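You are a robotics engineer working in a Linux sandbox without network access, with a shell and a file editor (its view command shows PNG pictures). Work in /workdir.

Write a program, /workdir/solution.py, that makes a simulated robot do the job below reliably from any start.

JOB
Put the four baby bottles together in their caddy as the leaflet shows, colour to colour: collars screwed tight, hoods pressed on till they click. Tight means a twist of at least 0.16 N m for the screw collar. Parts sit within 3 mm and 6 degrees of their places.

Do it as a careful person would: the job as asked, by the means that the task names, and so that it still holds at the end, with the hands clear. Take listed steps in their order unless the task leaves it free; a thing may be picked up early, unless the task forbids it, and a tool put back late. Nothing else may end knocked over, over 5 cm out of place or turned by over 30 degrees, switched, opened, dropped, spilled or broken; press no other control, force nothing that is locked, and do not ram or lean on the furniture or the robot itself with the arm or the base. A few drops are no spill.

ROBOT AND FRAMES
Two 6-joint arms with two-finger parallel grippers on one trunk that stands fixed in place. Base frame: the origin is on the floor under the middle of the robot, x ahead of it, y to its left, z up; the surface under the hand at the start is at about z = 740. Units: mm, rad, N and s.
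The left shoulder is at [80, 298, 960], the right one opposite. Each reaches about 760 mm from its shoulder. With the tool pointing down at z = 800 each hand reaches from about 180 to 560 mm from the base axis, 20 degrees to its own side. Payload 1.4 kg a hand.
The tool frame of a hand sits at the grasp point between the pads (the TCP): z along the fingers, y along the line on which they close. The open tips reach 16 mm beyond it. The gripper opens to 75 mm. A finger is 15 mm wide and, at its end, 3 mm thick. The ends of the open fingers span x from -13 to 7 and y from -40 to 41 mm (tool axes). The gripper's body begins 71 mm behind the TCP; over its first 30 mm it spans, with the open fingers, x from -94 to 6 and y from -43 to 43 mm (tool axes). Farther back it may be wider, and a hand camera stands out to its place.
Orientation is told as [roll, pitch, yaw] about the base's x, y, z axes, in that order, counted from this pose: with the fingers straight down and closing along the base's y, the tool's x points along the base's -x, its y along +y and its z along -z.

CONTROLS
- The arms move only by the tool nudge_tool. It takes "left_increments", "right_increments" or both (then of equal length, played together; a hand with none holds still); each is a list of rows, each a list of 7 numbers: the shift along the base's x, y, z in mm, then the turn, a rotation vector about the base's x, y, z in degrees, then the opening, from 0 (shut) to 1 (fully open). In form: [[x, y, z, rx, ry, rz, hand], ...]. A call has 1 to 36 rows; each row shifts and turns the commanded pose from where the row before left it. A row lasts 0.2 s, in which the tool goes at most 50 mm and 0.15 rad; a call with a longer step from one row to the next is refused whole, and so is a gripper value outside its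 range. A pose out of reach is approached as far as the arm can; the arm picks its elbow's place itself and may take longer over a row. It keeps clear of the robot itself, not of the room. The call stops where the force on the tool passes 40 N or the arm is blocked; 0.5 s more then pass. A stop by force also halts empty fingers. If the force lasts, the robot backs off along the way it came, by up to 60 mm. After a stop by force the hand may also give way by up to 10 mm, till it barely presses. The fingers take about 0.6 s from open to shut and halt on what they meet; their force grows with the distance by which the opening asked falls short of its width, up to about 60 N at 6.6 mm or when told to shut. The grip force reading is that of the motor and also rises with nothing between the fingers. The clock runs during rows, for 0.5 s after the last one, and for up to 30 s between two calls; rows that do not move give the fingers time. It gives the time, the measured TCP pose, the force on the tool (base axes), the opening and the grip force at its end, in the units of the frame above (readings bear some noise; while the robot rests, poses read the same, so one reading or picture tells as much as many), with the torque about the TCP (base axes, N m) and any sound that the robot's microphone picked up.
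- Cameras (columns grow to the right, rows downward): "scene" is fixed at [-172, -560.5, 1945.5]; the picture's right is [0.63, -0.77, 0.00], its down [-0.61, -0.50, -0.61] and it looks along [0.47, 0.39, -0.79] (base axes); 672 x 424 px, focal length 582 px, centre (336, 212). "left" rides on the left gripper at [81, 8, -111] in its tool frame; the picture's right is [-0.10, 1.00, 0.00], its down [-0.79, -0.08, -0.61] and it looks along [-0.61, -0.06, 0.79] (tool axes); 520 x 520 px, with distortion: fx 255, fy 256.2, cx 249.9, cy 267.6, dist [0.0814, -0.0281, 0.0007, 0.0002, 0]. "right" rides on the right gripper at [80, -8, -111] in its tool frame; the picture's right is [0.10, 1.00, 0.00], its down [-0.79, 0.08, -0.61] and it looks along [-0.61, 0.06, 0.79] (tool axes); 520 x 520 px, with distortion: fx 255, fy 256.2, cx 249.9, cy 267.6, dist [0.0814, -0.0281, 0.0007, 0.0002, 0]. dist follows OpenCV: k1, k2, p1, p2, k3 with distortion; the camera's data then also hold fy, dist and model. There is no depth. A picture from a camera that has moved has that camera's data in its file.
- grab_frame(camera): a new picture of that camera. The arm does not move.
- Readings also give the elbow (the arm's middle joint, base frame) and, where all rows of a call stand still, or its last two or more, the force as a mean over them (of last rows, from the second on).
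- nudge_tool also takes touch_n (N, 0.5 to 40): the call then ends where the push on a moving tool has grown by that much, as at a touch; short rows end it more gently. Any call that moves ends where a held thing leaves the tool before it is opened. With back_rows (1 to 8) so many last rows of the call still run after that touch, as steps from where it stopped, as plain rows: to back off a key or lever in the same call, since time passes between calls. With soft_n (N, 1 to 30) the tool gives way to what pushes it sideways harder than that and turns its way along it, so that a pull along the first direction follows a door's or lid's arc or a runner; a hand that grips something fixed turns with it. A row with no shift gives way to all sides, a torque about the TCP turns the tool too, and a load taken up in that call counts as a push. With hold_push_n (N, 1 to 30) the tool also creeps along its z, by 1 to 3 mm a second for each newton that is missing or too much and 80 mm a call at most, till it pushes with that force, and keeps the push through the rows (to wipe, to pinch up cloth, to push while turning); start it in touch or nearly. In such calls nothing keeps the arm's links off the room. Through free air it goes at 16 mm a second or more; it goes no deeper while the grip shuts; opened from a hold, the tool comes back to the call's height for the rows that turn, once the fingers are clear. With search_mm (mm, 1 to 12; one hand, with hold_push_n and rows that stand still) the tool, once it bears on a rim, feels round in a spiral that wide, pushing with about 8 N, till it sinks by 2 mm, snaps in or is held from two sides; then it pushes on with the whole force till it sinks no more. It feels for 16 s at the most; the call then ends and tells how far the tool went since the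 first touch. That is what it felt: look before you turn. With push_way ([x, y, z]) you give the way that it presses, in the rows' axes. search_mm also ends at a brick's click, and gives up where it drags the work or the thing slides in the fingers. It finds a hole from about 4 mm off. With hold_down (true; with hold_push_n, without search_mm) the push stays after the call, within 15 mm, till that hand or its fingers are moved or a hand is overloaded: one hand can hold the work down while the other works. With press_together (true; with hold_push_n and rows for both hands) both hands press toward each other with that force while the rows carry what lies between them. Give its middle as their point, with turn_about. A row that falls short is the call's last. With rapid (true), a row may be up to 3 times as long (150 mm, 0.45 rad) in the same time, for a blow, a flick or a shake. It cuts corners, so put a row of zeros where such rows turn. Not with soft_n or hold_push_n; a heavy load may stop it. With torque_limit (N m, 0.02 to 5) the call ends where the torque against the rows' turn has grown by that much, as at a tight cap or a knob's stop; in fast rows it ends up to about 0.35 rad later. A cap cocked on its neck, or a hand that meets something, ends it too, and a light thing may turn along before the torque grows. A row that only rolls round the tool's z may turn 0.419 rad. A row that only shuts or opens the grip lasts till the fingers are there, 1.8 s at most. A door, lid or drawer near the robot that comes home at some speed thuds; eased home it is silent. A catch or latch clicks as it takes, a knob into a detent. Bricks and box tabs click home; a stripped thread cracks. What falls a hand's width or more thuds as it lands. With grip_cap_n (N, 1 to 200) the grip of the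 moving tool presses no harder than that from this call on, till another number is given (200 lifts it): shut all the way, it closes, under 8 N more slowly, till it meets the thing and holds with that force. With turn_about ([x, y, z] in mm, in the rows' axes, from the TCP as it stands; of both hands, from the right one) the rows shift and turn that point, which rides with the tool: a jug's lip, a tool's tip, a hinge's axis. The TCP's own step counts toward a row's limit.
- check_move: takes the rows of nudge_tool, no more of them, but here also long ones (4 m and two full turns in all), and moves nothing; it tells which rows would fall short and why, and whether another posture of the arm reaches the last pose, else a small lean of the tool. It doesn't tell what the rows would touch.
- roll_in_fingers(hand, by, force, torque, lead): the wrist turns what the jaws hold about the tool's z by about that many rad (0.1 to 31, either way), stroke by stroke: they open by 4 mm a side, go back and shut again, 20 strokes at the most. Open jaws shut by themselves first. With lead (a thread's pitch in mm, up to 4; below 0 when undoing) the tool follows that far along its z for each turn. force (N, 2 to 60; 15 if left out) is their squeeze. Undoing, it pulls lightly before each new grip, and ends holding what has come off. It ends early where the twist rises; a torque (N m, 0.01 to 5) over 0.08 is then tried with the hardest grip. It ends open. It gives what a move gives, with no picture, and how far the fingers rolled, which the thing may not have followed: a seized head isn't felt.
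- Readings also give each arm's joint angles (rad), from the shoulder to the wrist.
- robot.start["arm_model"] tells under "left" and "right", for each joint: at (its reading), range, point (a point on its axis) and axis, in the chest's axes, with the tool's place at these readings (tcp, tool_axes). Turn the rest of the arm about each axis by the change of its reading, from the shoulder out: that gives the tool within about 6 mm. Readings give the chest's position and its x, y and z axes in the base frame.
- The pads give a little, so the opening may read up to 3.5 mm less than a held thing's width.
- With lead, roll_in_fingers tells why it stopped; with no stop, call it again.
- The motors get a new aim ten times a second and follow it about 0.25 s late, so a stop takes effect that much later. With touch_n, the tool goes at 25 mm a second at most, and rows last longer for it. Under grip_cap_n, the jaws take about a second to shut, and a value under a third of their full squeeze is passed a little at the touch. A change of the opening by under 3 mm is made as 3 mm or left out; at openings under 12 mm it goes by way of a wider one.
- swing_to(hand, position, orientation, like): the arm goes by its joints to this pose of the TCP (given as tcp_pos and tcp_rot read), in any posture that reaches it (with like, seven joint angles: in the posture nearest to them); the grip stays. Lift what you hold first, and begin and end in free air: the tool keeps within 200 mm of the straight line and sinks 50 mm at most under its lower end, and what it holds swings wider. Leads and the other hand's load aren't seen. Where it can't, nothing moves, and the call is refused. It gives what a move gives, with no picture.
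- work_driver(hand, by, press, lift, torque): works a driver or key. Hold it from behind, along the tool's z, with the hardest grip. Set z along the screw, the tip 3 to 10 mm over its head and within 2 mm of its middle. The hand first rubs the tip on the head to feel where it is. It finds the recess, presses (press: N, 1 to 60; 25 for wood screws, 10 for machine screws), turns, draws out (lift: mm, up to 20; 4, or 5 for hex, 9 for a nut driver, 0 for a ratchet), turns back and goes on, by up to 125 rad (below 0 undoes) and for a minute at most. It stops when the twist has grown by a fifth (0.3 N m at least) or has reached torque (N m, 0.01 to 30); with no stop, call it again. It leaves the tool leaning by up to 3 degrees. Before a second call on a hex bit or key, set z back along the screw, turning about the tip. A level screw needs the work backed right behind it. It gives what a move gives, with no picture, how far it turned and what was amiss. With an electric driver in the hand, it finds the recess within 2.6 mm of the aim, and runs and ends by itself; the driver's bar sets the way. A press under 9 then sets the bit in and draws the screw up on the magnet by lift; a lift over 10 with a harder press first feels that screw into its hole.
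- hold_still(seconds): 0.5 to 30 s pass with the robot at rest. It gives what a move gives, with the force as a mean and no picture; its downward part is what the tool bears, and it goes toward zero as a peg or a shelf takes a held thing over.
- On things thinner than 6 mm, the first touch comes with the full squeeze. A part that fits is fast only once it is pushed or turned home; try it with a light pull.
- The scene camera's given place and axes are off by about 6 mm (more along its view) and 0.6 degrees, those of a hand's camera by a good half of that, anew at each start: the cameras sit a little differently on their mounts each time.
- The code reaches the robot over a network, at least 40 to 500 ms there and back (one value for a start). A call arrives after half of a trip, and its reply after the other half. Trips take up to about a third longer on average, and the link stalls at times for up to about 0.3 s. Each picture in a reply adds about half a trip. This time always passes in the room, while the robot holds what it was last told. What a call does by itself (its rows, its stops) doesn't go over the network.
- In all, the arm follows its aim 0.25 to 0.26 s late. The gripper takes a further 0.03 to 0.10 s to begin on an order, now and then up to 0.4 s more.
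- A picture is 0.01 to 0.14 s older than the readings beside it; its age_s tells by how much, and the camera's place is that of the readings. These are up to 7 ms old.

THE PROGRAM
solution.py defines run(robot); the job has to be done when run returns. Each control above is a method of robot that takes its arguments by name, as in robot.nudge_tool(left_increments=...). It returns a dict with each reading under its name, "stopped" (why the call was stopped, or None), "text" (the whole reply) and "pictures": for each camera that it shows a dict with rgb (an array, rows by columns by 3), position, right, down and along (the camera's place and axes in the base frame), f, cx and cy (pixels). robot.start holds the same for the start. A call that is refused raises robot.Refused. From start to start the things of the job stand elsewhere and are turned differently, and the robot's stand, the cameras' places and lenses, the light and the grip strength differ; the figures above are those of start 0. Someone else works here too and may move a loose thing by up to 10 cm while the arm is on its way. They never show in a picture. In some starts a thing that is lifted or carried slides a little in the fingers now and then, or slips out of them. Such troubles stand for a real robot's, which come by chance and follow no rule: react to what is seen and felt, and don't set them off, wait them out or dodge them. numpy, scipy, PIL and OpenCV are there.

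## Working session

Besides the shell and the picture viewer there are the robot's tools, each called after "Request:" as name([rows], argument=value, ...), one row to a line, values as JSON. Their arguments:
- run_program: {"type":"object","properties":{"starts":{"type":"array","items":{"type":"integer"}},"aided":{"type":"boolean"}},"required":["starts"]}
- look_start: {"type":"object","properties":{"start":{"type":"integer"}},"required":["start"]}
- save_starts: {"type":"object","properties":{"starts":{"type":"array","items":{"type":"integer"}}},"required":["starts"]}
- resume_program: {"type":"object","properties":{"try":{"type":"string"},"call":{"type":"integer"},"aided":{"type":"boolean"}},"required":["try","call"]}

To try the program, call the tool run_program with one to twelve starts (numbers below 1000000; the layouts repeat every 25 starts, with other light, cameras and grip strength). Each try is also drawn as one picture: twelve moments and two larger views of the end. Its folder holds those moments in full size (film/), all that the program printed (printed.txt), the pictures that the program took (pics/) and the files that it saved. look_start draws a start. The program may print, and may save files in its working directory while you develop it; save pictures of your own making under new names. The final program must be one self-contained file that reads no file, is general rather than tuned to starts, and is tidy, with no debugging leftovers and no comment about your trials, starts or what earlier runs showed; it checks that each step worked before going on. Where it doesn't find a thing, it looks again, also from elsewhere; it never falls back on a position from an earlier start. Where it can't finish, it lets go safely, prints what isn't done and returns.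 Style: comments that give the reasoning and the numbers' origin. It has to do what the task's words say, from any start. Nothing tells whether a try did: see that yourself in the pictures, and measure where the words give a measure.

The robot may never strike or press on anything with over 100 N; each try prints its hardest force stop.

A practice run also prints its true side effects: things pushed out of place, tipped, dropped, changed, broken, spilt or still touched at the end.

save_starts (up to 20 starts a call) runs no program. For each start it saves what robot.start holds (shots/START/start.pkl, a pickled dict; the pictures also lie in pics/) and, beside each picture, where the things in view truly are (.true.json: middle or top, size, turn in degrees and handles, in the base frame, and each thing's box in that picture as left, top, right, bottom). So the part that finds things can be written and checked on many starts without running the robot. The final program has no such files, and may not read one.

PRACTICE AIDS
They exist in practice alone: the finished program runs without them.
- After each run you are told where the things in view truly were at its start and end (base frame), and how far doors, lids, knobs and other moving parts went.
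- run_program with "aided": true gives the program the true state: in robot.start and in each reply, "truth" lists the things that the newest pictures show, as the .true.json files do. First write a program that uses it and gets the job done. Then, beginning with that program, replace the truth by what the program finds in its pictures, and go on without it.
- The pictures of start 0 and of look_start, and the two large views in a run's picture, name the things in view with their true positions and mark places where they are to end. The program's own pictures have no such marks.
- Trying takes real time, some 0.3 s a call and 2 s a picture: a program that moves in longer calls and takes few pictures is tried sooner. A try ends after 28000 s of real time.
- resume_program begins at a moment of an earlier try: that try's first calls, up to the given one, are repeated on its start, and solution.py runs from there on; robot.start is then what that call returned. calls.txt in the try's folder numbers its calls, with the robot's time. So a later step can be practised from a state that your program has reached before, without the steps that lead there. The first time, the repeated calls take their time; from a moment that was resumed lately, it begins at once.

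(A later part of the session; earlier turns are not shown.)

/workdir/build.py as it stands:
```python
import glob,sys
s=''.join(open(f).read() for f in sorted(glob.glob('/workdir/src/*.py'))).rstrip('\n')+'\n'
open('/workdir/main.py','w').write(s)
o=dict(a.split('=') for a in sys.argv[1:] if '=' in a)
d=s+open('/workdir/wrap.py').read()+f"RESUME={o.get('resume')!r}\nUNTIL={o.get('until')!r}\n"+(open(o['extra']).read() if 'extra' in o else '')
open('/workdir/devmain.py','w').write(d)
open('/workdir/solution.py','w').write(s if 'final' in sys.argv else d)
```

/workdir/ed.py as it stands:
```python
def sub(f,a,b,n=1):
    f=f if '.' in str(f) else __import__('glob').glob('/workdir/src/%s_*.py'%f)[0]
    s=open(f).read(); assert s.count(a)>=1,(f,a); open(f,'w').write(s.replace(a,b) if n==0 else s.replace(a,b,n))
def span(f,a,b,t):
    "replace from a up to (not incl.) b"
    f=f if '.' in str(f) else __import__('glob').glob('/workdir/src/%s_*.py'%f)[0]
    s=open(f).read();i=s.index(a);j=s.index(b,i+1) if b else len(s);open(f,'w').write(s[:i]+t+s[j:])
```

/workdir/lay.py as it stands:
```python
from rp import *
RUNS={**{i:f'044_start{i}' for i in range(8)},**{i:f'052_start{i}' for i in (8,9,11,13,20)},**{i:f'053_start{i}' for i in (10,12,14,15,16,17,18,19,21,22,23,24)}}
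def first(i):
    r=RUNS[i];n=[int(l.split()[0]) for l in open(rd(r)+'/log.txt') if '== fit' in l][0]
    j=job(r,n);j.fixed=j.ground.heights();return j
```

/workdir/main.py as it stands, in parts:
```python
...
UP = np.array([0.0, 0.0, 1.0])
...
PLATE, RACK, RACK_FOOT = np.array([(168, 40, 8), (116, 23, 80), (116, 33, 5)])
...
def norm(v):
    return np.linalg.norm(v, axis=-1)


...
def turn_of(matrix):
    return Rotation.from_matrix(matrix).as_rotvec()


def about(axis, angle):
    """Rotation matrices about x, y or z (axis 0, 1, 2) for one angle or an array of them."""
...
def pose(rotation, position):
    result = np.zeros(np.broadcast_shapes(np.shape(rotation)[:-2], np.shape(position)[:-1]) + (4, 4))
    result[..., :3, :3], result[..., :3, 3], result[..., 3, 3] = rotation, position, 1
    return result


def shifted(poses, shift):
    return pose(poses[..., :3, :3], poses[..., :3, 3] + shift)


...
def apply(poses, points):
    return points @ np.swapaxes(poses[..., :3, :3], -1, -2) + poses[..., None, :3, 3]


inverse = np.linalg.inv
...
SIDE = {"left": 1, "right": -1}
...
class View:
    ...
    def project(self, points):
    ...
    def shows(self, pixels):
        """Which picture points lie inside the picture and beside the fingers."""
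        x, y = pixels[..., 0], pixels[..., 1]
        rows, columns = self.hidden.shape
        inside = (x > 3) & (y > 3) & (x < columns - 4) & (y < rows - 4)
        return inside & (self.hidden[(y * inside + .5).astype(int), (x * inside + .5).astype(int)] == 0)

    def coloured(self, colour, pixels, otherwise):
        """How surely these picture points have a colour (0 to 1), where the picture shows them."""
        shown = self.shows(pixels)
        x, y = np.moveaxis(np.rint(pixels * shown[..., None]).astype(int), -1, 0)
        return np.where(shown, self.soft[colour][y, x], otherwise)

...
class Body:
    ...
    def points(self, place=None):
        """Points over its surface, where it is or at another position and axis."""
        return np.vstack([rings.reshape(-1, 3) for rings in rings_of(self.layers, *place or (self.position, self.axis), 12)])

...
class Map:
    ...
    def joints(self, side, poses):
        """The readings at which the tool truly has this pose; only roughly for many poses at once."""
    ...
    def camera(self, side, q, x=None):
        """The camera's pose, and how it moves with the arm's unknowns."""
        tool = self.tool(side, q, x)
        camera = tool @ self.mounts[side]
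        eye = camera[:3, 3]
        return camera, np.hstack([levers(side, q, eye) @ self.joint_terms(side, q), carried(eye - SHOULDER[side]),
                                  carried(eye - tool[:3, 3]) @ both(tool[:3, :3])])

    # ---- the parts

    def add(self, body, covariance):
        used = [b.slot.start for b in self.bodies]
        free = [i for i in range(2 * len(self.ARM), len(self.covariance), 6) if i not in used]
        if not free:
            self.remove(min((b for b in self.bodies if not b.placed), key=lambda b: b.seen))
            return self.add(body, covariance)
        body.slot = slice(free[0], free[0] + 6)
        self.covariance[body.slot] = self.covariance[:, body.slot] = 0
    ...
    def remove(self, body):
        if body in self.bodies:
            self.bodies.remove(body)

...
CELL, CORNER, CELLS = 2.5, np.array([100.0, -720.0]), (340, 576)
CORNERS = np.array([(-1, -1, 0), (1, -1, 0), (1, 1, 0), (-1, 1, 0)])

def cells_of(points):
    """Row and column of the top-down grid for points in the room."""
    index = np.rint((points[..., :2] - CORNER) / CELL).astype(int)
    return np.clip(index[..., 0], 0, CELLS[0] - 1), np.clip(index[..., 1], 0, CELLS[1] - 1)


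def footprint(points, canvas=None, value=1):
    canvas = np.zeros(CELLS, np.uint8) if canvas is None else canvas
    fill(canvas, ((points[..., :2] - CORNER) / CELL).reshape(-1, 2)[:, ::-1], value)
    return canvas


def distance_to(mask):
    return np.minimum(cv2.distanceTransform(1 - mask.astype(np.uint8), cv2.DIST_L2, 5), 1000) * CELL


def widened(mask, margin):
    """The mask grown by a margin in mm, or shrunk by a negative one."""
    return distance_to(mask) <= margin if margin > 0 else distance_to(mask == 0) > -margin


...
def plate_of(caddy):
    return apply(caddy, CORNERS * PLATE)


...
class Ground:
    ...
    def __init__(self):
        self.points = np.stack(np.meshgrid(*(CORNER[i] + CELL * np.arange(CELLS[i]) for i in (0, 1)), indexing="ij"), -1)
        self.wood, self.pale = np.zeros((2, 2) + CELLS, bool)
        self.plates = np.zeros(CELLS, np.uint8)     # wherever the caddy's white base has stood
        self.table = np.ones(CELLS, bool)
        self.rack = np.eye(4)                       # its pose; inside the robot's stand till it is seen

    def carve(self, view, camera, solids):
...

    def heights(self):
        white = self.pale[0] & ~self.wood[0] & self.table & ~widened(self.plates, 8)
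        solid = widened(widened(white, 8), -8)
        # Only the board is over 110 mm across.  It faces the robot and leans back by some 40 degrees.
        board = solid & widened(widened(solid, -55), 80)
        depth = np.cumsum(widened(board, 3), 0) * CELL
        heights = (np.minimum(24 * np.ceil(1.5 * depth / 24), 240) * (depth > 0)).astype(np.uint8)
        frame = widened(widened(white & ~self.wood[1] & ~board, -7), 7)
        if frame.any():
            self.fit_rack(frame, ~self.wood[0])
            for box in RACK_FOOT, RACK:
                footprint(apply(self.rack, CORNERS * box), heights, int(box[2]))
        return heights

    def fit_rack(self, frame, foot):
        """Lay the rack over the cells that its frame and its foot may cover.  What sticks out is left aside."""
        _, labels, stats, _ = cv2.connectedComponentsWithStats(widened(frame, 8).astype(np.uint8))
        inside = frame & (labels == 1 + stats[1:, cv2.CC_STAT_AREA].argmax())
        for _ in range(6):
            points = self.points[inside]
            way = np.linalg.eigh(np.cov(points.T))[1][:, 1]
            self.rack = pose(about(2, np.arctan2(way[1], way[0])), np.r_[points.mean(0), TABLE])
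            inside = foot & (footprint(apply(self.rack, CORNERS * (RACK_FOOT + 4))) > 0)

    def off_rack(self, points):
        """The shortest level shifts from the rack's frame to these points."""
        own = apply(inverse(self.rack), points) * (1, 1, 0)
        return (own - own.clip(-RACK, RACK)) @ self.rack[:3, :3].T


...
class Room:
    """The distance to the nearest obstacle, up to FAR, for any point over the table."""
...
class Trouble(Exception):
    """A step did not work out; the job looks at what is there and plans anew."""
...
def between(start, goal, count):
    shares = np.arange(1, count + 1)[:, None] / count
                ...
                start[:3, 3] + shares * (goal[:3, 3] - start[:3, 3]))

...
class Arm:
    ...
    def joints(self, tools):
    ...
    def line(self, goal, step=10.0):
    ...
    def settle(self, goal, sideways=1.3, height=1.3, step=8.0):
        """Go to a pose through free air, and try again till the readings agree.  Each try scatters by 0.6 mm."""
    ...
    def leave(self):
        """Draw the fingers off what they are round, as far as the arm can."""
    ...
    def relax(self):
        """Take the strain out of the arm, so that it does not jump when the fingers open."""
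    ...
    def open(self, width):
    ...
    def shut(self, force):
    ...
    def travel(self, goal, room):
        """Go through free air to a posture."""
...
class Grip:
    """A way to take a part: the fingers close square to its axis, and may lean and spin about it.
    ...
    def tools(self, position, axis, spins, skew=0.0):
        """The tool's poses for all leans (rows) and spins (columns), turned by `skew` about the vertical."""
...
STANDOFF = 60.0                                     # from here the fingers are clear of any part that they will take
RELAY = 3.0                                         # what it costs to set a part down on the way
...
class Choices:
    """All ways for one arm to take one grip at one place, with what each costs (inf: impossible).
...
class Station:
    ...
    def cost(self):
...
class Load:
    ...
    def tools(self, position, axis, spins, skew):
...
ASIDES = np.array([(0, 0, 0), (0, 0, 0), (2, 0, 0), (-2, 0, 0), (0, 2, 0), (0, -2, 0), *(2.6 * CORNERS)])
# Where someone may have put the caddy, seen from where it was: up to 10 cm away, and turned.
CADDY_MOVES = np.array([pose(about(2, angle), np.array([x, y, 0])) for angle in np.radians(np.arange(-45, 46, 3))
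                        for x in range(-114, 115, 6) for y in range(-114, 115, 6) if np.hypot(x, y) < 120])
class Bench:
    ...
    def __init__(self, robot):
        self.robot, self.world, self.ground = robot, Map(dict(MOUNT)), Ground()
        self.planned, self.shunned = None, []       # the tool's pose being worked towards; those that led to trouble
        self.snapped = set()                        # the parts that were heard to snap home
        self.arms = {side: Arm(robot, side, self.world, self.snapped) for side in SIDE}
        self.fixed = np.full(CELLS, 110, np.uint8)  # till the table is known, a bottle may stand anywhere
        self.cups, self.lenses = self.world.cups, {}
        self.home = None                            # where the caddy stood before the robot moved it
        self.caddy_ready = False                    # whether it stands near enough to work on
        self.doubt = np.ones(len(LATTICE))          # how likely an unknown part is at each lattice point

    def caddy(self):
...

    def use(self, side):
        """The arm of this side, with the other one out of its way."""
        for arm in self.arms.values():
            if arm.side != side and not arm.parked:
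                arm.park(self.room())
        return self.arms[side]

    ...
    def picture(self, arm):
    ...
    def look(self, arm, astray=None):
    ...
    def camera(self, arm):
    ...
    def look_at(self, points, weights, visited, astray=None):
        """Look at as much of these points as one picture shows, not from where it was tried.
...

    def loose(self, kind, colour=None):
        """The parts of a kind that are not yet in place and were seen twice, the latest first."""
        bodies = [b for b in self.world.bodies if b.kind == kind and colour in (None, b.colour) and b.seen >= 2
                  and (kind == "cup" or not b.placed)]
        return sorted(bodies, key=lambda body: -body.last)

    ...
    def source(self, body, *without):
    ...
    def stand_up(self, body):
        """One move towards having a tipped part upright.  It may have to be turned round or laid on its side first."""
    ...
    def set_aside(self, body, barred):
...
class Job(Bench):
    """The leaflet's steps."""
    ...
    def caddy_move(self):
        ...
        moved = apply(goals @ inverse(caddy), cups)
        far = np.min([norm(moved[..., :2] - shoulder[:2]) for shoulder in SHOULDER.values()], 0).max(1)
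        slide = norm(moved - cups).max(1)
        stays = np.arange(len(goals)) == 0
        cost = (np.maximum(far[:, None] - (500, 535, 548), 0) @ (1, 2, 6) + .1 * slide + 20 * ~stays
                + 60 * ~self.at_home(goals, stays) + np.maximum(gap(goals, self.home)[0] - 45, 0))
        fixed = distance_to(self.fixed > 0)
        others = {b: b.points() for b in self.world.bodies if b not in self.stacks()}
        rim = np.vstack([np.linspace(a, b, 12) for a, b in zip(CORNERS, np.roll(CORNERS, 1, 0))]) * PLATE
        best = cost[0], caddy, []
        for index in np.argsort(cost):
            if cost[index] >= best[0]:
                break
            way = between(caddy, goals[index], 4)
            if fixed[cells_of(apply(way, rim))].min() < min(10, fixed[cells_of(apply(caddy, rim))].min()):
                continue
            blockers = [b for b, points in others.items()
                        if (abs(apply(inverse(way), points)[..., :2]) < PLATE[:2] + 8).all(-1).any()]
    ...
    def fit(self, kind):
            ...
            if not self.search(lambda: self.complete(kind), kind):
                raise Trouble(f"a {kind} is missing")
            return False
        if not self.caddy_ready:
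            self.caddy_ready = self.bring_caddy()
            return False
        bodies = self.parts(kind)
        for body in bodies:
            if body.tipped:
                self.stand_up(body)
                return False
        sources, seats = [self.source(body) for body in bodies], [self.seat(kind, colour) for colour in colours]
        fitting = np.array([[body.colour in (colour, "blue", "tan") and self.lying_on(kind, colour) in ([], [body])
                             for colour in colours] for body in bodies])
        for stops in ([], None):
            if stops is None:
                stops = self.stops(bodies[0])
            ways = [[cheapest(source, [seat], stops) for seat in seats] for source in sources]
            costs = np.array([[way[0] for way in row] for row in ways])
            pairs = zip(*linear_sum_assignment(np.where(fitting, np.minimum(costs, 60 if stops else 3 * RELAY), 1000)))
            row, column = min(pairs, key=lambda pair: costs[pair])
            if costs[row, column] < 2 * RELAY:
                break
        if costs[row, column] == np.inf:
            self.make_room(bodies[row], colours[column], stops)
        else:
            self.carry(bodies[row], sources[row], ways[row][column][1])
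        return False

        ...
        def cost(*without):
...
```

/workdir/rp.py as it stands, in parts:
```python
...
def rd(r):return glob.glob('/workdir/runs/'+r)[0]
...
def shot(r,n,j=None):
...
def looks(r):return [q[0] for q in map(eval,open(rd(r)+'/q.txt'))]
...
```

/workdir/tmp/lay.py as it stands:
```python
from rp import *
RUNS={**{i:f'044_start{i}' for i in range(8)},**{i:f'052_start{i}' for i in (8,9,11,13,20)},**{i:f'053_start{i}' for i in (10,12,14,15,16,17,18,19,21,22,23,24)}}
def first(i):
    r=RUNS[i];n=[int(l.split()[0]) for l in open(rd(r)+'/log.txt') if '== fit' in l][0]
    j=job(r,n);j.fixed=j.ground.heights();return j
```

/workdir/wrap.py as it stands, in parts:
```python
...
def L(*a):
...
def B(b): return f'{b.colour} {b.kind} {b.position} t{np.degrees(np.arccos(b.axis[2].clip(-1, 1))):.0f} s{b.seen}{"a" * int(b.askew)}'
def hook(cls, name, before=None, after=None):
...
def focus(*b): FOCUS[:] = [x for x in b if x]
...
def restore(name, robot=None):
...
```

```bash
cd /workdir && cat > tmp/k3.py <<'EOF'
from lay import *
from multiprocessing import Pool
def go(c):
    i,pos,kind=c
    j=first(i);b=min((b for b in j.world.bodies if b.kind==kind),key=lambda b:norm(b.position[:2]-pos))
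    for x in [x for x in j.world.bodies if x.kind=='bottle']:j.world.remove(x)
    home=j.ground.rack.copy();j.ground.fit_rack=lambda *a:None;out=[]
    t=time.time();c0=j.source(b).cost.min();t=time.time()-t
    pts=b.points();others={o:o.points() for o in j.world.bodies}
    for ang in (-22,0,22):
        row=[]
        for a in range(0,360,45):
            g=pose(about(2,np.radians(ang))@home[:3,:3],home[:3,3]+38*np.array([np.cos(np.radians(a)),np.sin(np.radians(a)),0]))
            way=between(home,g,4)
            now={o:(abs(apply(inverse(home),p)[...,:2])-RACK_FOOT[:2]).max(-1).min() for o,p in others.items()}
            bl=[o for o,p in others.items() if (abs(apply(inverse(way),p)[...,:2])-RACK_FOOT[:2]).max(-1).min()<min(6,now[o]-1)]
            j.ground.rack=g;j.fixed=j.ground.heights()
            row.append('   --   ' if b in bl else '%4.1f/%d/%-3.0f'%(j.source(b).cost.min(),len(bl),norm(j.ground.off_rack(pts)).min()))
        out.append('%3d '%ang+' '.join('%-11s'%r for r in row))
    return f'{i} {kind} c0 {c0:.1f} t {t:.1f}\n'+'\n'.join(out)
with Pool(2) as p:print('\n'.join(p.map(go,[(16,(632,-496),'vent'),(17,(635,-345),'vent'),(18,(663,-361),'vent'),(19,(615,-510),'vent'),(21,(648,-357),'vent'),(22,(695,-515),'teat')])))
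EOF
time ./py tmp/k3.py
```

```text
16 vent c0 inf t 0.4
-22    --          --        4.3/2/6     2.8/1/26    1.2/1/36    0.2/2/43      --          --      
  0    --          --        2.2/2/21    2.2/2/26    0.4/0/34    4.6/2/23    inf/2/2       --      
 22    --          --        2.4/3/61    2.7/2/61    1.5/1/46    0.8/1/23    inf/1/0       --      
17 vent c0 inf t 0.4
-22    --        inf/2/12    2.2/2/20    0.2/2/42    0.1/1/71    0.1/1/71    0.1/1/57    0.1/0/33  
  0    --          --          --          --        0.2/1/34    0.1/1/49    0.1/1/33      --      
 22    --          --          --          --          --          --          --          --      
18 vent c0 4.6 t 0.2
-22    --          --        2.9/1/28    2.0/1/49    0.9/0/57    0.6/0/55    0.8/0/39      --      
  0    --          --        1.0/2/28    1.4/2/49    2.0/0/57    1.1/0/45    5.2/0/18      --      
 22    --          --        1.2/1/63    1.3/1/69    1.4/1/64    2.0/0/46    4.0/0/18      --      
19 vent c0 5.7 t 0.3
-22    --          --        2.6/1/4     1.1/1/25    0.1/1/42    0.1/1/53      --          --      
  0    --          --        2.6/1/10    1.6/1/25    0.3/0/36    0.1/1/24    3.2/2/12      --      
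 22    --          --          --        2.6/1/51    2.6/0/41    0.3/0/24    3.2/1/3       --      
21 vent c0 4.5 t 0.3
-22    --          --        1.4/1/5     0.2/1/29    0.1/1/50    0.1/1/62      --          --      
  0    --          --        0.8/1/5     0.4/1/29    0.2/0/39    0.8/1/30    1.3/1/20      --      
 22    --          --          --        0.4/1/47    0.4/1/40    0.1/1/30    2.4/1/8       --      
22 teat c0 inf t 0.1
-22    --        inf/1/24    1.4/1/53    0.5/2/74    0.4/2/76    0.4/1/64    0.4/0/41      --      
  0    --        0.6/1/32    0.5/1/58    0.4/2/74    0.5/1/76    1.0/2/64    inf/1/37    inf/1/10  
 22  0.7/2/43    0.5/1/72    0.4/1/93    0.4/2/101   0.5/1/92    0.5/2/70    2.6/1/41    inf/1/25  
real	0m9.904s
user	0m17.121s
sys	0m0.209s
```

```bash
cd /workdir && sed -n 1,104p src/2_vision.py; cat wrap.py | head -90
```

```text
# --------------------------------------------------------------------------- pictures

# The hand cameras as the task gives them: place, and the picture's right and viewing way.
MOUNT = {side: pose(np.c_[right, cross(way, right), way], (80.5, 7.7 * sign, -110.5))
         for side, sign in SIDE.items()
         for right, way in [(unit(np.array([-.098 * sign, .9952, 0])), unit(np.array([-.609, -.06 * sign, .791])))]}
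ROWS = 348                                          # under this row the gripper fills the picture
# A finger's outline as its camera sees it: x, depth behind the gripping face, z (tool axes).
FINGER = np.array([(-41, 0, -36.2), (-7.1, 0, 14.8), (6.5, 0, 14.8), (6.5, 2.7, 14.8), (9.4, 5.8, -15.7),
                   (9.4, 21.2, -52.5), (9.4, 23, -67)])


def finger_outline(sign, width):
    return FINGER * (1, sign, 1) + (0, sign * width / 2, 0)


def sample(image, pixels):
    pixels = pixels.astype(np.float32)
    return cv2.remap(image, pixels[..., 0], pixels[..., 1], cv2.INTER_LINEAR, borderMode=cv2.BORDER_REPLICATE)


def grow(mask, pixels):
    return cv2.dilate(mask, cv2.getStructuringElement(cv2.MORPH_ELLIPSE, (2 * pixels + 1,) * 2))


def fill(canvas, pixels, value=1):
    """Paint the convex hull of these picture points, to a sixteenth of a pixel."""
    hull = cv2.convexHull(np.rint(np.clip(pixels, -2000, 2000) * 16).astype(np.int32))
    cv2.fillConvexPoly(canvas, hull, value, shift=4)


class View:
    """A hand camera's picture with its lens and colour masks.  Points are in the camera's axes."""

    def __init__(self, picture):
        image = picture["rgb"].astype(np.float32)
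        grey = image[425:515, 170:340].reshape(-1, 3).mean(0)       # the gripper's housing
        self.image = np.ascontiguousarray(image[:ROWS] * (grey.mean() / grey), np.float32)
        hsv = cv2.cvtColor(cv2.GaussianBlur(self.image, (0, 0), .7) / 255, cv2.COLOR_RGB2HSV)
        hue, saturation, value = cv2.split(hsv)
        self.masks, self.soft = {}, {}
        for colour, (h0, h1, s0, s1, v0) in BANDS.items():
            mask = (hue > h0) & (hue < h1) & (saturation > s0) & (saturation <= s1) & (value > v0)
            self.masks[colour] = cv2.morphologyEx(mask.astype(np.uint8), cv2.MORPH_OPEN, np.ones((3, 3), np.uint8))
            self.soft[colour] = cv2.GaussianBlur(self.masks[colour].astype(np.float32), (0, 0), .8)
        self.pale = ((saturation < .22) & (value > .2)).astype(np.uint8)
        self.wood = ((hue > 12) & (hue < 34) & (saturation > .25) & (value > .1)).astype(np.uint8)
        self.focal = np.array([picture["f"], picture["fy"]], float)
        self.centre = np.array([picture["cx"], picture["cy"]], float)
        self.dist = np.array(picture["dist"], float)
        self.hidden = self.blank()
        self.squeeze = np.zeros(3)                  # the line along which a soft part is squeezed
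        self.in_rack = None                         # the camera's pose in the drying rack's axes, if that is known

    def blank(self):
        return np.zeros(self.image.shape[:2], np.uint8)

    def project(self, points):
        flat = points[..., :2] / np.maximum(points[..., 2:], 1.0)
        x, y = flat[..., 0], flat[..., 1]
        r2 = np.minimum(x * x + y * y, 2.6)         # the lens formula folds back beyond the corners
        k1, k2, p1, p2 = self.dist[:4]
        gain = 1 + k1 * r2 + k2 * r2 * r2
        return np.stack([x * gain + 2 * p1 * x * y + p2 * (r2 + 2 * x * x),
                         y * gain + 2 * p2 * x * y + p1 * (r2 + 2 * y * y)], -1) * self.focal + self.centre

    def squeezed(self, mount, share):
        """This view for a soft part that the fingers have squeezed to a share of its width."""
        view, warp = copy.copy(self), inverse(mount) @ np.diag([1, share, 1, 1]) @ mount
        view.project, view.squeeze = lambda points: self.project(apply(warp, points)), mount[1, :3]
        return view

    def without(self, solids):
        """This view with all that these solids cover counted as hidden."""
        view, covered = copy.copy(self), self.blank()
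        for solid in solids:
            solid.paint(self, covered)
        view.hidden = self.hidden | grow(covered, 3)
        return view

    def rays(self, pixels):
        pixels = np.asarray(pixels, float)
        rays = np.concatenate([(pixels - self.centre) / self.focal, np.ones(pixels.shape[:-1] + (1,))], -1)
        for _ in range(4):
            rays[..., :2] += (pixels - self.project(rays)) / self.focal
        return rays

    def hide_fingers(self, mount, width):
        self.hidden = self.blank()
        for sign in (-1, 1):
            corners = finger_outline(sign, width)
            pixels = self.project(apply(inverse(mount), np.vstack([corners, corners[0] + (0, 0, -40)])))
            fill(self.hidden, pixels[[0, 1, 2, 3, 4]])
            fill(self.hidden, pixels[[0, 4, 5, 6, 7]])
        self.hidden = grow(self.hidden, 3)

    def shows(self, pixels):
        """Which picture points lie inside the picture and beside the fingers."""
        x, y = pixels[..., 0], pixels[..., 1]
        rows, columns = self.hidden.shape
        inside = (x > 3) & (y > 3) & (x < columns - 4) & (y < rows - 4)
        return inside & (self.hidden[(y * inside + .5).astype(int), (x * inside + .5).astype(int)] == 0)



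# =========================================================================== development only
import pickle, time, functools, os, sys, traceback
np.set_printoptions(precision=1, suppress=True, linewidth=200)
cv2.setNumThreads(1)
NM = {'baby bottle': 'bottle', 'vent tube': 'vent', 'teat': 'teat', 'screw collar': 'collar', 'bottle hood': 'hood'}
class Proxy:
    def __init__(s, robot, n=0):
        s.robot, s.n, s.start, s.Refused, s.clock, s.truth, s.wait = robot, n, robot.start, robot.Refused, robot.start['clock'], None, 0
        s.log = open('log.txt', 'w', buffering=1)
    def __getattr__(s, name):
        def call(**k):
            t = time.time()
            r = getattr(s.robot, name)(**k)
            s.wait += time.time() - t
            s.n += 1
            s.clock = r.get('clock', s.clock)
            if 'truth' in r and name == 'grab_frame': s.truth = r['truth']
            if name != 'grab_frame': s.last = r
            extra = [l for l in r['text'].split('\n') if 'heard' in l or 'reach' in l]
            if r.get('stopped') or extra: L('  !!', r.get('stopped'), extra)
            return r
        return call
def L(*a):
    print(f'{P.n:4d} {P.clock:6.0f}', *a, file=P.log)
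def truths(tr):
    out = []
    for t in tr or []:
        c = np.array(t['centre'], float); y = np.radians(t['yaw'])
        if 'caddy' in t['name']: out += [('cup', np.r_[c[:2] + (k - 1.5) * 82 * np.array([np.cos(y), np.sin(y)]), 740], 0) for k in range(4)]
        elif t['name'] in NM:
            k = NM[t['name']]; a = np.radians(t['tilt']); a = np.array([np.sin(a) * np.sin(y), -np.sin(a) * np.cos(y), np.cos(a)])
            out.append((k, c + a * {'vent': 32.3, 'bottle': -50, 'teat': -20, 'collar': -9, 'hood': -24}[k], t['tilt']))
    return out
def tr(kind, pos):
    c = [t for t in truths(P.truth) if t[0] == kind]
    if not c: return ''
    t = min(c, key=lambda t: norm(t[1] - pos))
    return f'true-est {t[1] - pos} tilt {t[2]}' if norm(t[1] - pos) < 120 else ''
def B(b): return f'{b.colour} {b.kind} {b.position} t{np.degrees(np.arccos(b.axis[2].clip(-1, 1))):.0f} s{b.seen}{"a" * int(b.askew)}'
def hook(cls, name, before=None, after=None):
    f = getattr(cls, name)
    @functools.wraps(f)
    def g(s, *a, **k):
        if before: before(s, *a, **k)
        r = f(s, *a, **k)
        if after: after(s, r, *a, **k)
        return r
    setattr(cls, name, g)
FOCUS = []
def after_look(s, view, arm, astray=None):
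    w = s.world; n = sum(b.last == w.looks for b in w.bodies); t = f'  look {arm.side[0]} n{n}'
    if arm.load:
        l = arm.load; l.position, l.axis = l.inside; p = apply(arm.tool, l.position[None])[0]
        for b in FOCUS:
            if b in w.bodies:
                cam, mo = w.camera(arm.side, arm.q); R_ = w.relative(arm.side, cam, mo, b, p)[:3]; R_ = cam[:3, :3] @ R_; t += f' sig {np.sqrt(np.diag(R_ @ w.covariance @ R_.T))}'
        t += f' load {"ok" if l.ok else "UNSEEN"} in {l.position} a{np.degrees(np.arctan2(l.axis[0], -l.axis[2])):.1f} w{arm.width} at {p} {tr(l.body.kind, p)} {" ".join(DBG[-2:])}'
    for b in FOCUS:
        t += f' | {"+" if s.sees(b) else "-" if b in w.bodies else "X"}{B(b)} {tr(b.kind, b.position)}'
    L(t)
    f = 1.5; im = cv2.resize(np.clip(view.image * 1.2, 0, 255).astype(np.uint8)[:, :, ::-1], None, fx=f, fy=f, interpolation=cv2.INTER_CUBIC)
    cam = w.camera(arm.side, arm.q)[0]; A = {b: S for b, S in w.ahead(view, cam).items()}
    if arm.load: A[arm.load] = solids_of(arm.load.body.layers, *arm.load.in_view(w.mounts[arm.side]))
    al = [x for S in A.values() for x in S]
    for b, S in A.items():
        for x in S:
            if x.colour and x.middle[2] < 330:
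                for p in view.project(open_outline(view, x, al)[0])[::2]:
                    cv2.circle(im, tuple(((p + .5) * f).astype(int)), 1, (255, 255, 255) if (b.ok if b is arm.load else b.last == w.looks) else (0, 0, 255), -1)
    cv2.putText(im, str(P.n), (5, 20), 0, .7, (0, 255, 255), 2)
    cv2.imwrite(f'v{P.n:04d}.jpg', im, [cv2.IMWRITE_JPEG_QUALITY, 80])
    QLOG.write(repr((P.n, arm.side, arm.q.tolist(), arm.width)) + '\n')
def focus(*b): FOCUS[:] = [x for x in b if x]
def save(s, name):
    rob = s.robot; s.robot = None
    for a in s.arms.values(): a.robot = None
    lenses = s.lenses; s.lenses = {}
    import copy, gzip
    for k, v in lenses.items():
        v = s.lenses[k] = copy.copy(v); v.masks = v.soft = v.pale = v.wood = None; v.image = np.zeros(v.image.shape[:2] + (0,))
    pts = s.ground.points; s.ground.points = None
    class Pk(pickle.Pickler):
        def persistent_id(_, o):
            if isinstance(o, type) and globals().get(o.__name__) is o and o.__name__ != 'Rotation': return o.__name__
            if isinstance(o, Grip):
                for k, v in GRIPS.items():
                    if o in v: return (k, v.index(o))
                for k, v in RIGHTING.items():
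```

```bash
cd /workdir && sed -n 90,200p wrap.py; grep -n "fixed" src/*.py | grep -v "^src/4_room" 
```

```text
                for k, v in RIGHTING.items():
                    if o in v: return (k, -1)
    try:
        with gzip.open(name, 'wb', 1) as f: Pk(f).dump(plain(s))
    except Exception as e: L('save failed', e)
    s.robot, s.lenses, s.ground.points = rob, lenses, pts
    for a in s.arms.values(): a.robot = rob
def plain(s):
    # objects -> nested dicts, so that no class has to be importable
    memo = {}
    def go(o):
        if isinstance(o, (Job, Map, Ground, Arm, Body, View, Load)):
            if id(o) not in memo:
                memo[id(o)] = d = {'__c': type(o).__name__}; d.update({k: go(v) for k, v in vars(o).items()})
            return memo[id(o)]
        if isinstance(o, dict): return {k: go(v) for k, v in o.items()}
        if isinstance(o, list): return [go(v) for v in o]
        return o
    return go(s)
def restore(name, robot=None):
    import gzip
    class Up(pickle.Unpickler):
        def persistent_load(_, k): return GRIPS[k[0]][k[1]] if k[1] >= 0 else RIGHTING[k[0]][0]
    memo = {}
    def go(o):
        if isinstance(o, dict) and '__c' in o:
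            if id(o) not in memo:
                c = globals()[o['__c']]; memo[id(o)] = x = c.__new__(c)
                if c is Body: x.__init__(o['kind'], o['colour'], o['position'], o['axis'])
                if c is Job and robot: x.__init__(robot)
                vars(x).update({k: go(v) for k, v in o.items() if k != '__c'})
            return memo[id(o)]
        if isinstance(o, dict): return {k: go(v) for k, v in o.items()}
        if isinstance(o, list): return [go(v) for v in o]
        return o
    s = go(Up(gzip.open(name)).load()); s.robot = robot; s.ground.points = Ground().points
    for a in s.arms.values(): a.robot = robot; a.snapped = vars(s).setdefault("snapped", set()); vars(a).setdefault("handled", None)
    vars(s.ground).setdefault("rack", np.eye(4)); vars(s.world).setdefault("table", widened(s.ground.table, -20))
    s.world.cups = s.cups; vars(s.world).setdefault('caddy_missed', 0); vars(s).setdefault('caddy_ready', False)
    for c, b in vars(s).pop('stacks', {}).items(): s.world.remove(s.cups[c]); s.cups[c] = b; b.layers.append(('cup', c, -8.0))
    return s
def ck(s, *a):
    save(s, f'ck{P.n:04d}.pk'); L('==', *a, f'real {time.time() - T0:.0f} wait {P.wait:.0f}')
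DBG = []
def install():
    hook(Load, 'fitted', after=lambda s, r, *a: DBG.append(f'{r[0].support:.2f}/{r[0].count}' if r[0] else '-'))
    hook(Load, 'check', after=lambda s, r, *a: setattr(s, 'ok', r))
    hook(Bench, 'look', after=after_look)
    hook(Bench, 'approach', lambda s, arm, body, tool, back: (focus(body), L(' approach', arm.side, B(body), 'q', (100 * s.world.joints(arm.side, tool)).round())))
    hook(Bench, 'carry', lambda s, b, so, ta: setattr(P, 'target', ta))
    hook(Bench, 'take', lambda s, b, so, o: L(' take grip', so.options[o][0].grip.height, 'lean', np.degrees(so.options[o][0].grip.leans[so.options[o][1]]).round(), 'open', round(so.options[o][0].opening), 'cost', so.cost[o].round(1), P.target.cost[o].round(1), 'seat' if P.target.base else 'RELAY', P.target.position, P.target.axis), lambda s, r, *a: focus())
    hook(Bench, 'lower', lambda s, arm, st, tool: (focus(st.base), L(' put q', (100 * s.world.joints(arm.side, tool)).round(), st.position, st.axis)), lambda s, r, *a: r or L(' SLID'))
    hook(Bench, 'stand_up', lambda s, b: L(' STAND_UP', B(b)))
    hook(Map, 'add', after=lambda s, r, b, c: b.seen and FOCUS.append(b))
    hook(Arm, 'shut', after=lambda s, r, f: L('  shut', s.width, P.last[s.side + '_gripper_force']))
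    hook(Arm, 'settle', lambda s, *a, **k: setattr(P, 'n0', P.n), lambda s, r, goal, *a, **k: P.n > P.n0 + 2 and L('  settle', P.n - P.n0, 'off', s.tool[:3, 3] - goal[:3, 3]))
    hook(Arm, 'line', after=lambda s, r, *a, **k: s.load and FOCUS and L('  line', apply(s.tool, s.load.inside[0][None])[0] - (FOCUS[0].position + SEATS[s.load.body.kind][0] * UP), 'w', s.width))
    hook(Job, 'twist', after=lambda s, r, arm, collar, st, **k: L('  twist', r, k, B(collar), tr('collar', collar.position)))
    hook(Arm, 'follow', after=lambda s, r, path, press=0, **k: np.any(press) and L('  press', np.max(press), len(path), 'F', P.last[s.side + '_force'], 'M', P.last[s.side + '_moment'], 'tcp', s.tool[:3, 3], 'w', s.width))
    hook(Bench, 'search', lambda s, *a, **k: (focus(), L(' search')))
    hook(Bench, 'inspect', lambda s, p, *a: L(' inspect', p))
    hook(Bench, 'find_caddy', lambda s: (focus(*list(s.cups.values())[::3]), L(' find_caddy')), lambda s, r: L(' caddy', s.caddy()[:2, 3], np.degrees(turn_of(s.caddy()[:3, :3])[2]).round(), 'home', np.array(gap(s.caddy(), s.home)) * (1, 57.3)))
    hook(Job, 'slide_caddy', lambda s, g: L(' slide_caddy', g[:2, 3], np.degrees(turn_of(g[:3, :3])[2]).round()))
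    hook(Job, 'return_caddy', lambda s: ck(s, 'return_caddy'))
    hook(Job, 'drag', lambda s, b: L(' drag', B(b)))
    hook(Job, 'make_room', lambda s, b, *a: L(' make_room', B(b)))
    hook(Bench, 'set_aside', lambda s, b, *a: L(' set_aside', B(b)))
    hook(Job, 'fit', lambda s, kind: ck(s, 'fit', kind))
    hook(Job, 'bring_caddy', lambda s: L('== caddy', s.caddy()[:2, 3], [round(min(norm((c.position - x)[:2]) for x in SHOULDER.values())) for c in s.cups.values()]))
    hook(Job, 'find_all', lambda s: ck(s, 'find_all', len(s.world.bodies)), lambda s, r: L('found', {k: len(s.loose(k)) for k in STEPS}, len(s.world.bodies)))
    hook(Job, 'seated', after=lambda s, r, b, c: L(' seated', r, b.position - s.cups[c].position, B(b)))
    hook(Job, 'stroke', after=lambda s, r, *a: L(' stroke', r.side, 'lean', np.degrees(BAND.leans[r.lean]).round(), 'deg', 4 * len(r.spins) - 4, 'N', r.press))
    ALOG = open('a.txt', 'w', buffering=1)
    hook(Arm, 'play', after=lambda s, r, aims, **k: ALOG.write(repr((P.n, s.side, len(aims), s.aim.round(5).tolist(), s.q.tolist(), s.sag.round(5).tolist(), bool(s.pushed.any()), bool(r), np.round(aims[-2] if len(aims) > 1 else aims[-1], 5).tolist())) + '\n'))
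    hook(Trouble, '__init__', lambda s, *a: L('TROUBLE', *a))
plain_run = run
def run(robot):
    global P, T0, QLOG
    T0 = time.time(); QLOG = open('q.txt', 'w', buffering=1)
    pick = None
    if RESUME and robot.start['clock'] > 1:
        def off(f):
            j = restore(f)
            return sum(norm(a.q - np.delete(np.array(robot.start[k + '_joint angles']), 2)) for k, a in j.arms.items())
        pick = min(('/workdir/runs/%s/ck%04d.pk' % (r.split(':')[0], int(r.split(':')[1])) for r in RESUME.split(',')), key=off)
    P = Proxy(robot, int(pick[-7:-3]) if pick else 0); install()
    if pick:
        job = restore(pick, P); Job.survey = lambda s: None; Job.__new__ = lambda c, *a: job; Job.__init__ = lambda *a: None
        if job.cups: Job.find_all = lambda s: True
    if UNTIL:
        f = Job.fit
        def fit(s, kind):
            if kind == UNTIL: raise KeyboardInterrupt
            return f(s, kind)
        Job.fit = fit
    try: plain_run(P)
    except KeyboardInterrupt: pass
    except Exception: traceback.print_exc(file=P.log); print(traceback.format_exc()[-600:])
    L('END'); print('END calls', P.n, 'clock', round(P.clock), 'real', round(time.time() - T0), 'wait', round(P.wait))
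src/1_base.py:138:# Lengths and ranges are those of robot.start["arm_model"]; its third joint is fixed.
src/7_bench.py:33:        self.fixed = np.full(CELLS, 110, np.uint8)  # till the table is known, a bottle may stand anywhere
src/7_bench.py:44:        return Room(self.world, self.fixed, bodies, self.caddy() if self.cups else None, self.shunned)
src/7_bench.py:116:        self.fixed, self.world.table = self.ground.heights(), widened(self.ground.table, -20)
src/8_job.py:73:        self.fixed = self.ground.heights()
src/8_job.py:99:        fixed = distance_to(self.fixed > 0)
src/8_job.py:107:            if fixed[cells_of(apply(way, rim))].min() < min(10, fixed[cells_of(apply(caddy, rim))].min()):
src/8_job.py:202:        self.fixed = self.ground.heights()
```

```bash
cd /workdir && cat > tmp/e.py <<'EOF'
from ed import *
sub(2,'''        self.focal = np.array([picture["f"]''','''        self.soft["white"] = cv2.GaussianBlur((np.float32(1) + self.pale - self.wood) / 2, (0, 0), .8)
        self.focal = np.array([picture["f"]''')
sub(4,'''        self.rack = np.eye(4)                       # its pose; inside the robot's stand till it is seen
''','''        self.board = np.full(CELLS, 110, np.uint8)  # heights; till the table is known, a bottle may stand anywhere
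        self.rack = np.eye(4)                       # its pose; inside the robot's stand till it is seen
        self.rack_home = None                       # where it stood, once it has been moved
''')
span(4,'    def heights(self):','    def fit_rack','''    def outline_things(self):
        white = self.pale[0] & ~self.wood[0] & self.table & ~widened(self.plates, 8)
        solid = widened(widened(white, 8), -8)
        # Only the board is over 110 mm across.  It faces the robot and leans back by some 40 degrees.
        board = solid & widened(widened(solid, -55), 80)
        depth = np.cumsum(widened(board, 3), 0) * CELL
        self.board = (np.minimum(24 * np.ceil(1.5 * depth / 24), 240) * (depth > 0)).astype(np.uint8)
        frame = widened(widened(white & ~self.wood[1] & ~board, -7), 7)
        if frame.any() and self.rack_home is None:
            self.fit_rack(frame, ~self.wood[0])

    def heights(self):
        heights = self.board.copy()
        for box in RACK_FOOT, RACK:
            footprint(apply(self.rack, CORNERS * box), heights, int(box[2]))
        return heights

''')
sub(4,'''def cells_of(points):''','''def rim_of(box):
    """Points along the edges of a box's top."""
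    return np.vstack([np.linspace(a, b, 12) for a, b in zip(CORNERS, np.roll(CORNERS, 1, 0))]) * box + box * UP


def cells_of(points):''')
sub(7,'''        self.fixed = np.full(CELLS, 110, np.uint8)  # till the table is known, a bottle may stand anywhere
''','')
sub(7,'Room(self.world, self.fixed, bodies,','Room(self.world, self.ground.heights(), bodies,')
sub(7,'''        self.fixed, self.world.table = self.ground.heights(), widened(self.ground.table, -20)
''','''        self.ground.outline_things()
        self.world.table = widened(self.ground.table, -20)
''')
sub(8,'        self.fixed = self.ground.heights()\n','        self.ground.outline_things()\n',0)
sub(8,'fixed = distance_to(self.fixed > 0)','fixed, rim = distance_to(self.ground.heights() > 0), rim_of(PLATE)')
sub(8,'''        rim = np.vstack([np.linspace(a, b, 12) for a, b in zip(CORNERS, np.roll(CORNERS, 1, 0))]) * PLATE
''','')
sub(7,'CADDY_MOVES','MOVES',0)
sub(7,'# Where someone may have put the caddy, seen','# Where someone may have put the caddy or the rack, seen')
sub('wrap.py','''    vars(s.ground).setdefault("rack", np.eye(4));''','''    if 'board' not in vars(s.ground): s.ground.rack_home = None; s.ground.outline_things()
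    vars(s.ground).setdefault("rack", np.eye(4));''')
sub('lay.py','j.fixed=j.ground.heights();','')
EOF
./py tmp/e.py && python3 build.py && cat > tmp/k4.py <<'EOF'
from lay import *
from multiprocessing import Pool
RIMS_=np.vstack([rim_of(RACK-(1,1,1)),rim_of(RACK_FOOT-(1,1,1))]);TOP=rim_of(RACK-(8,8,0))
def go(i):
    r=RUNS[i];j0=first(i);out=[];L=looks(r);cks=sorted(int(f[-7:-3]) for f in glob.glob(rd(r)+'/ck*.pk'));j=None;ck=None;fits=[];gone=[]
    for n in L[::3]:
        c=max(k for k in cks if k<=n) if n>=cks[0] else cks[0]
        if c!=ck:
            j=restore(rd(r)+'/ck%04d.pk'%c);ck=c
        try:h,q,w,v=shot(r,n,j)
        except Exception:continue
        cam=j.world.camera(h,q)[0];P=apply(inverse(cam)@j.ground.rack,TOP);px=v.project(P);sh=v.shows(px)&(P[:,2]>30)
        if sh.mean()>.5:gone.append(np.mean(v.coloured('white',px,.5)[sh]<.25))
        if sh.mean()>.9 and norm(P).mean()<420 and len(fits)<6 and (not fits or n>fits[-1][0]+100):
            places=j0.ground.rack@MOVES;f=v.coloured('white',v.project(apply(inverse(cam)@places,RIMS_)),.5).mean(1);m=MOVES[f.argmax()]
            fits.append((n,'%.0f,%.0f,%.0f(%.2f)'%(m[0,3],m[1,3],np.degrees(turn_of(m[:3,:3])[2]),f.max())))
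    m=inverse(j0.ground.rack)@j.ground.rack
    return f'{i} carve end {m[0,3]:.0f},{m[1,3]:.0f},{np.degrees(turn_of(m[:3,:3])[2]):.0f} gone max {max(gone,default=0):.2f}/{len(gone)} '+' '.join(f[1] for f in fits)
with Pool(2) as p:print('\n'.join(p.map(go,range(25))))
EOF
time ./py tmp/k4.py
```

```text
0 carve end -1,-0,-0 gone max 0.00/4 6,0,3(0.89)
1 carve end -1,-0,0 gone max 0.12/3 6,24,15(0.87)
2 carve end -2,0,-0 gone max 0.67/6 0,0,0(0.85)
3 carve end -2,-1,0 gone max 0.00/4 78,-12,-6(0.81)
4 carve end 1,1,-0 gone max 0.00/1 
5 carve end 1,-0,-0 gone max 0.00/1 
6 carve end -0,0,0 gone max 0.00/4 -6,0,3(0.86)
7 carve end -1,-0,0 gone max 0.00/9 
8 carve end 4,-1,1 gone max 0.08/4 30,-6,0(0.76)
9 carve end 1,-2,-0 gone max 0.00/5 
10 carve end 0,0,-0 gone max 0.00/6 0,0,0(0.79) -18,24,-6(1.00)
11 carve end -1,1,1 gone max 0.00/9 0,0,0(0.87)
12 carve end 0,-0,-0 gone max 0.07/4 
13 carve end 2,1,-1 gone max 0.02/10 24,0,0(0.83) 18,0,-3(0.83)
14 carve end 2,-1,-1 gone max 0.05/9 0,6,-3(0.73) -114,-18,9(1.00) 6,0,3(0.72)
15 carve end 0,0,-0 gone max 0.00/1 
16 carve end -2,1,-0 gone max 0.00/7 36,0,3(0.78)
17 carve end -1,-1,-1 gone max 0.00/9 
18 carve end -1,-0,-0 gone max 0.00/15 12,24,15(0.87) 0,0,0(0.86)
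19 carve end 1,-0,-0 gone max 0.27/4 42,0,0(0.82)
20 carve end 0,-2,-0 gone max 0.00/12 
21 carve end -1,1,0 gone max 0.00/5 
22 carve end 2,0,-0 gone max 0.10/7 0,0,3(0.78)
23 carve end -0,0,-0 gone max 0.08/23 0,6,-6(0.78) 24,0,0(0.82) 6,0,0(0.83) 24,0,0(0.85) 6,0,0(0.84) 6,0,0(0.86)
24 carve end -2,-0,-1 gone max 0.00/37 84,72,39(0.82) -114,-12,0(0.78) 0,0,0(0.83) 0,0,0(0.94) 6,0,0(0.93) 0,0,0(0.94)
real	0m54.924s
user	1m31.336s
sys	0m8.307s
```

```bash
cd /workdir && cat > tmp/e.py <<'EOF'
from ed import *
sub(2,'''        self.soft["white"] = cv2.GaussianBlur((np.float32(1) + self.pale - self.wood) / 2, (0, 0), .8)
''','')
sub(2,'''        self.wood = ((hue > 12)''','''        self.wood = self.soft["wood"] = ((hue > 12)''')
sub(4,'''        self.rack_home = None                       # where it stood, once it has been moved
''','')
sub(4,'if frame.any() and self.rack_home is None:','if frame.any():')
sub(4,'''    def off_rack(self, points):''','''    def forget_rack(self):
        """The rack has moved, by 10 cm at the most: what was seen round it no longer holds."""
        near = widened(footprint(apply(self.rack, CORNERS * RACK_FOOT)), 105) & ~widened(self.board > 0, 10)
        self.wood[:, near] = self.pale[:, near] = False

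    def off_rack(self, points):''')
sub(7,'# Where someone may have put the caddy or the rack, seen','# Where someone may have put the caddy, seen')
sub(7,'MOVES','CADDY_MOVES',0)
sub(7,'''        self.home = None                            # where the caddy stood before the robot moved it
''','''        self.home = self.rack_home = None           # where the caddy and the rack stood before the robot moved them
        self.rack_lost = False
''')
sub(7,'''    def use(self, side):''','''    def with_rack(self, rack):
        """The bench as it would be with the rack at this pose."""
        bench = copy.copy(self)
        bench.ground = copy.copy(self.ground)
        bench.ground.rack = rack
        return bench

    def use(self, side):''')
sub(7,'''    def loose(self, kind, colour=None):''','''    def find_rack(self):
        """Outline the rack anew, from many sides."""
        points, visited = np.vstack([apply(self.ground.rack, rim_of(RACK_FOOT + (out, out, 0))) for out in (10, 70)]), []
        self.ground.forget_rack()
        weights = np.ones(len(points))
        for _ in range(6):
            weights[self.look_at(points, weights, visited)[2]] *= .3
        self.ground.outline_things()
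        self.rack_lost = False

    def loose(self, kind, colour=None):''')
sub(7,'''        for arm in self.arms.values():
            if arm.load:
                self.look(arm)''','''        if self.rack_lost:
            self.find_rack()
            self.rack_home = self.ground.rack
        for arm in self.arms.values():
            if arm.load:
                self.look(arm)''')
sub(8,'''HOOK = ''','''RACK_TOP = Grip(67, (-18, 36), 75, 45, 30)          # across the rack's top plate
HOOK = ''')
sub(8,'''        self.ground.outline_things()
        return True
''','''        self.ground.outline_things()
        self.rack_home = self.ground.rack
        return True
''')
sub(8,'''    # ---- the parts
''','''    # ---- the rack

    def shift_rack(self, body):
        """One move towards having the rack where the hand gets at this part.  False if no move is worth it.

        It stays within 38 mm and 22 degrees of its place, so it need not be put back.
        """
        rack, home, least = self.ground.rack, self.rack_home, self.source(body).cost.min() - RELAY
        if least < 0 or norm(self.ground.off_rack(body.position[None])[0]) > 160:
            return False
        others = {b: b.points() for b in self.world.bodies if norm((b.position - rack[:3, 3])[:2]) < 300}
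        fixed, rim = distance_to((self.ground.board > 0) | footprint(plate_of(self.caddy())) | ~self.ground.table), rim_of(RACK_FOOT)
        fetching = {b: np.inf if b is body or b.placed else RELAY + self.source(b).cost.min() for b in others}

        def beside(racks, points):
            return (abs(apply(inverse(racks), points)[..., :2]) - RACK_FOOT[:2]).max(-1).min()

        best = None
        for angle in np.radians((0, -11, 11, -22, 22)):
            for shift in 38 * about(2, np.arange(12) * np.pi / 6)[..., 0]:
                goal = pose(about(2, angle) @ home[:3, :3], home[:3, 3] + shift)
                way = between(rack, goal, 4)
                blockers = [b for b, points in others.items() if beside(way, points) < min(8, beside(rack, points) - 1)]
                cost = abs(angle) + sum(fetching[b] for b in blockers)
                if cost < least and fixed[cells_of(apply(way, rim))].min() >= min(10, fixed[cells_of(apply(rack, rim))].min()):
                    cost += self.with_rack(goal).source(body, *blockers).cost.min()
                    if cost < least:
                        least, best = cost, (goal, blockers)
        if best is None:
            return False
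        goal, blockers = best
        if blockers:
            self.set_aside(min(blockers, key=fetching.get), widened(footprint(apply(np.array([rack, goal]), rim)), 40))
            return True
        return self.move_rack(goal)

    def move_rack(self, goal):
        """Lift the rack a little by the middle of its top plate and set it down at the goal.  False if no arm can."""
        rack, room, offers = self.ground.rack, self.with_rack(np.eye(4)).room(), []
        for side in SIDE:
            here, there = (Choices(self.world, room, side, RACK_TOP, place[:3, 3], UP, [8 * UP],
                                   turn_of(place[:3, :3])[2] + np.array([0, np.pi])) for place in (rack, goal))
            cost = here.cost + there.cost
            best = np.unravel_index(cost.argmin(), cost.shape)
            offers.append((cost[best], side, here.tools[best], there.tools[best]))
        cost, side, tool, end = min(offers, key=lambda offer: offer[0])
        if cost == np.inf:
            return False
        arm = self.use(side)
        arm.opening, self.planned = RACK_TOP.opening, tool
        arm.travel(arm.joints([shifted(tool, STANDOFF * UP)])[0], self.room())
        arm.back, self.rack_lost = STANDOFF * UP, True
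        for over in (25, 0):
            view, plate = self.look(arm), apply(inverse(self.camera(arm)) @ rack, rim_of(RACK - (10, 10, 0)))
            if view.coloured("wood", view.project(plate), 0).mean() > .15:
                raise Trouble("the rack is not where it was")
            arm.settle(shifted(tool, over * UP), 2, 2.5)
        arm.shut(RACK_TOP.force)
        if abs(arm.width - RACK_TOP.width) > 4:
            raise Trouble("the rack is not in the fingers")
        for place in shifted(tool, 7 * UP), shifted(end, 7 * UP), end:
            arm.line(place, 3)
        arm.relax()
        arm.open(RACK_TOP.opening)
        self.ground.rack = goal
        arm.leave()
        self.find_rack()
        return True

    # ---- the parts
''')
sub(8,'''            if body.tipped:
                self.stand_up(body)
''','''            if body.tipped:
                if not self.shift_rack(body):
                    self.stand_up(body)
''')
sub(8,'''        if costs[row, column] == np.inf:
''','''        if self.shift_rack(bodies[row]):
            return False
        if costs[row, column] == np.inf:
''')
sub('wrap.py',"s.ground.rack_home = None; s.ground.outline_things()","s.ground.outline_things(); s.rack_home = s.ground.rack; s.rack_lost = False")
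sub('wrap.py',"""    hook(Job, 'return_caddy',""","""    hook(Job, 'move_rack', lambda s, g: (focus(), L(' move_rack from', s.ground.rack[:2, 3], np.degrees(turn_of(s.ground.rack[:3, :3])[2]).round(), 'to', g[:2, 3], np.degrees(turn_of(g[:3, :3])[2]).round())))
    hook(Bench, 'find_rack', None, lambda s, r: L(' rack', s.ground.rack[:2, 3], np.degrees(turn_of(s.ground.rack[:3, :3])[2]).round()))
    hook(Job, 'return_caddy',""")
EOF
./py tmp/e.py && python3 build.py && cat > tmp/k5.py <<'EOF'
from lay import *
from multiprocessing import Pool
def go(c):
    i,pos,kind=c
    j=first(i);b=min((b for b in j.world.bodies if b.kind==kind),key=lambda b:norm(b.position[:2]-pos))
    for x in [x for x in j.world.bodies if x.kind in('bottle','vent') and x is not b]:j.world.remove(x)
    out=[]
    j.set_aside=lambda b,*a:out.append('aside '+B(b))
    def mv(g):
        m=inverse(j.ground.rack)@g;out.append(f'move {g[:2,3]-j.ground.rack[:2,3]} {np.degrees(turn_of(m[:3,:3])[2]):.0f} -> {j.with_rack(g).source(b).cost.min():.1f}')
        def use(side):raise KeyError(side)
        j.use=use
        try:Job.move_rack(j,g);out.append('NO ARM')
        except KeyError as e:out.append(str(e))
    j.move_rack=mv;t=time.time();j.shift_rack(b)
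    return f'{i} {kind} c0 {j.source(b).cost.min():.1f} t {time.time()-t:.1f} {out}'
with Pool(2) as p:print('\n'.join(p.map(go,[(16,(632,-496),'vent'),(17,(635,-345),'vent'),(18,(663,-361),'vent'),(19,(615,-510),'vent'),(21,(648,-357),'vent'),(22,(695,-515),'teat'),(6,(343,-376),'vent'),(11,(513,-242),'vent')])))
EOF
./py tmp/k5.py
```

```text
16 vent c0 inf t 4.3 ['move [-38.   0.] 0 -> 0.4', "'right'"]
17 vent c0 inf t 1.9 ['move [ 19.   -32.91] -22 -> 0.1', "'right'"]
18 vent c0 4.6 t 5.3 ['move [-19.   -32.91] -11 -> 0.4', "'right'"]
19 vent c0 5.7 t 1.8 ['move [-32.91 -19.  ] 0 -> 0.1', "'right'"]
21 vent c0 4.5 t 2.1 ['move [-38.   0.] 0 -> 0.2', "'right'"]
22 teat c0 inf t 2.8 ['move [-19.    32.91] -0 -> 0.4', "'right'"]
6 vent c0 inf t 3.5 ['move [-19.   -32.91] -0 -> 0.0', "'right'"]
11 vent c0 3.4 t 2.5 ['move [-19.   -32.91] 0 -> 0.0', "'right'"]
```

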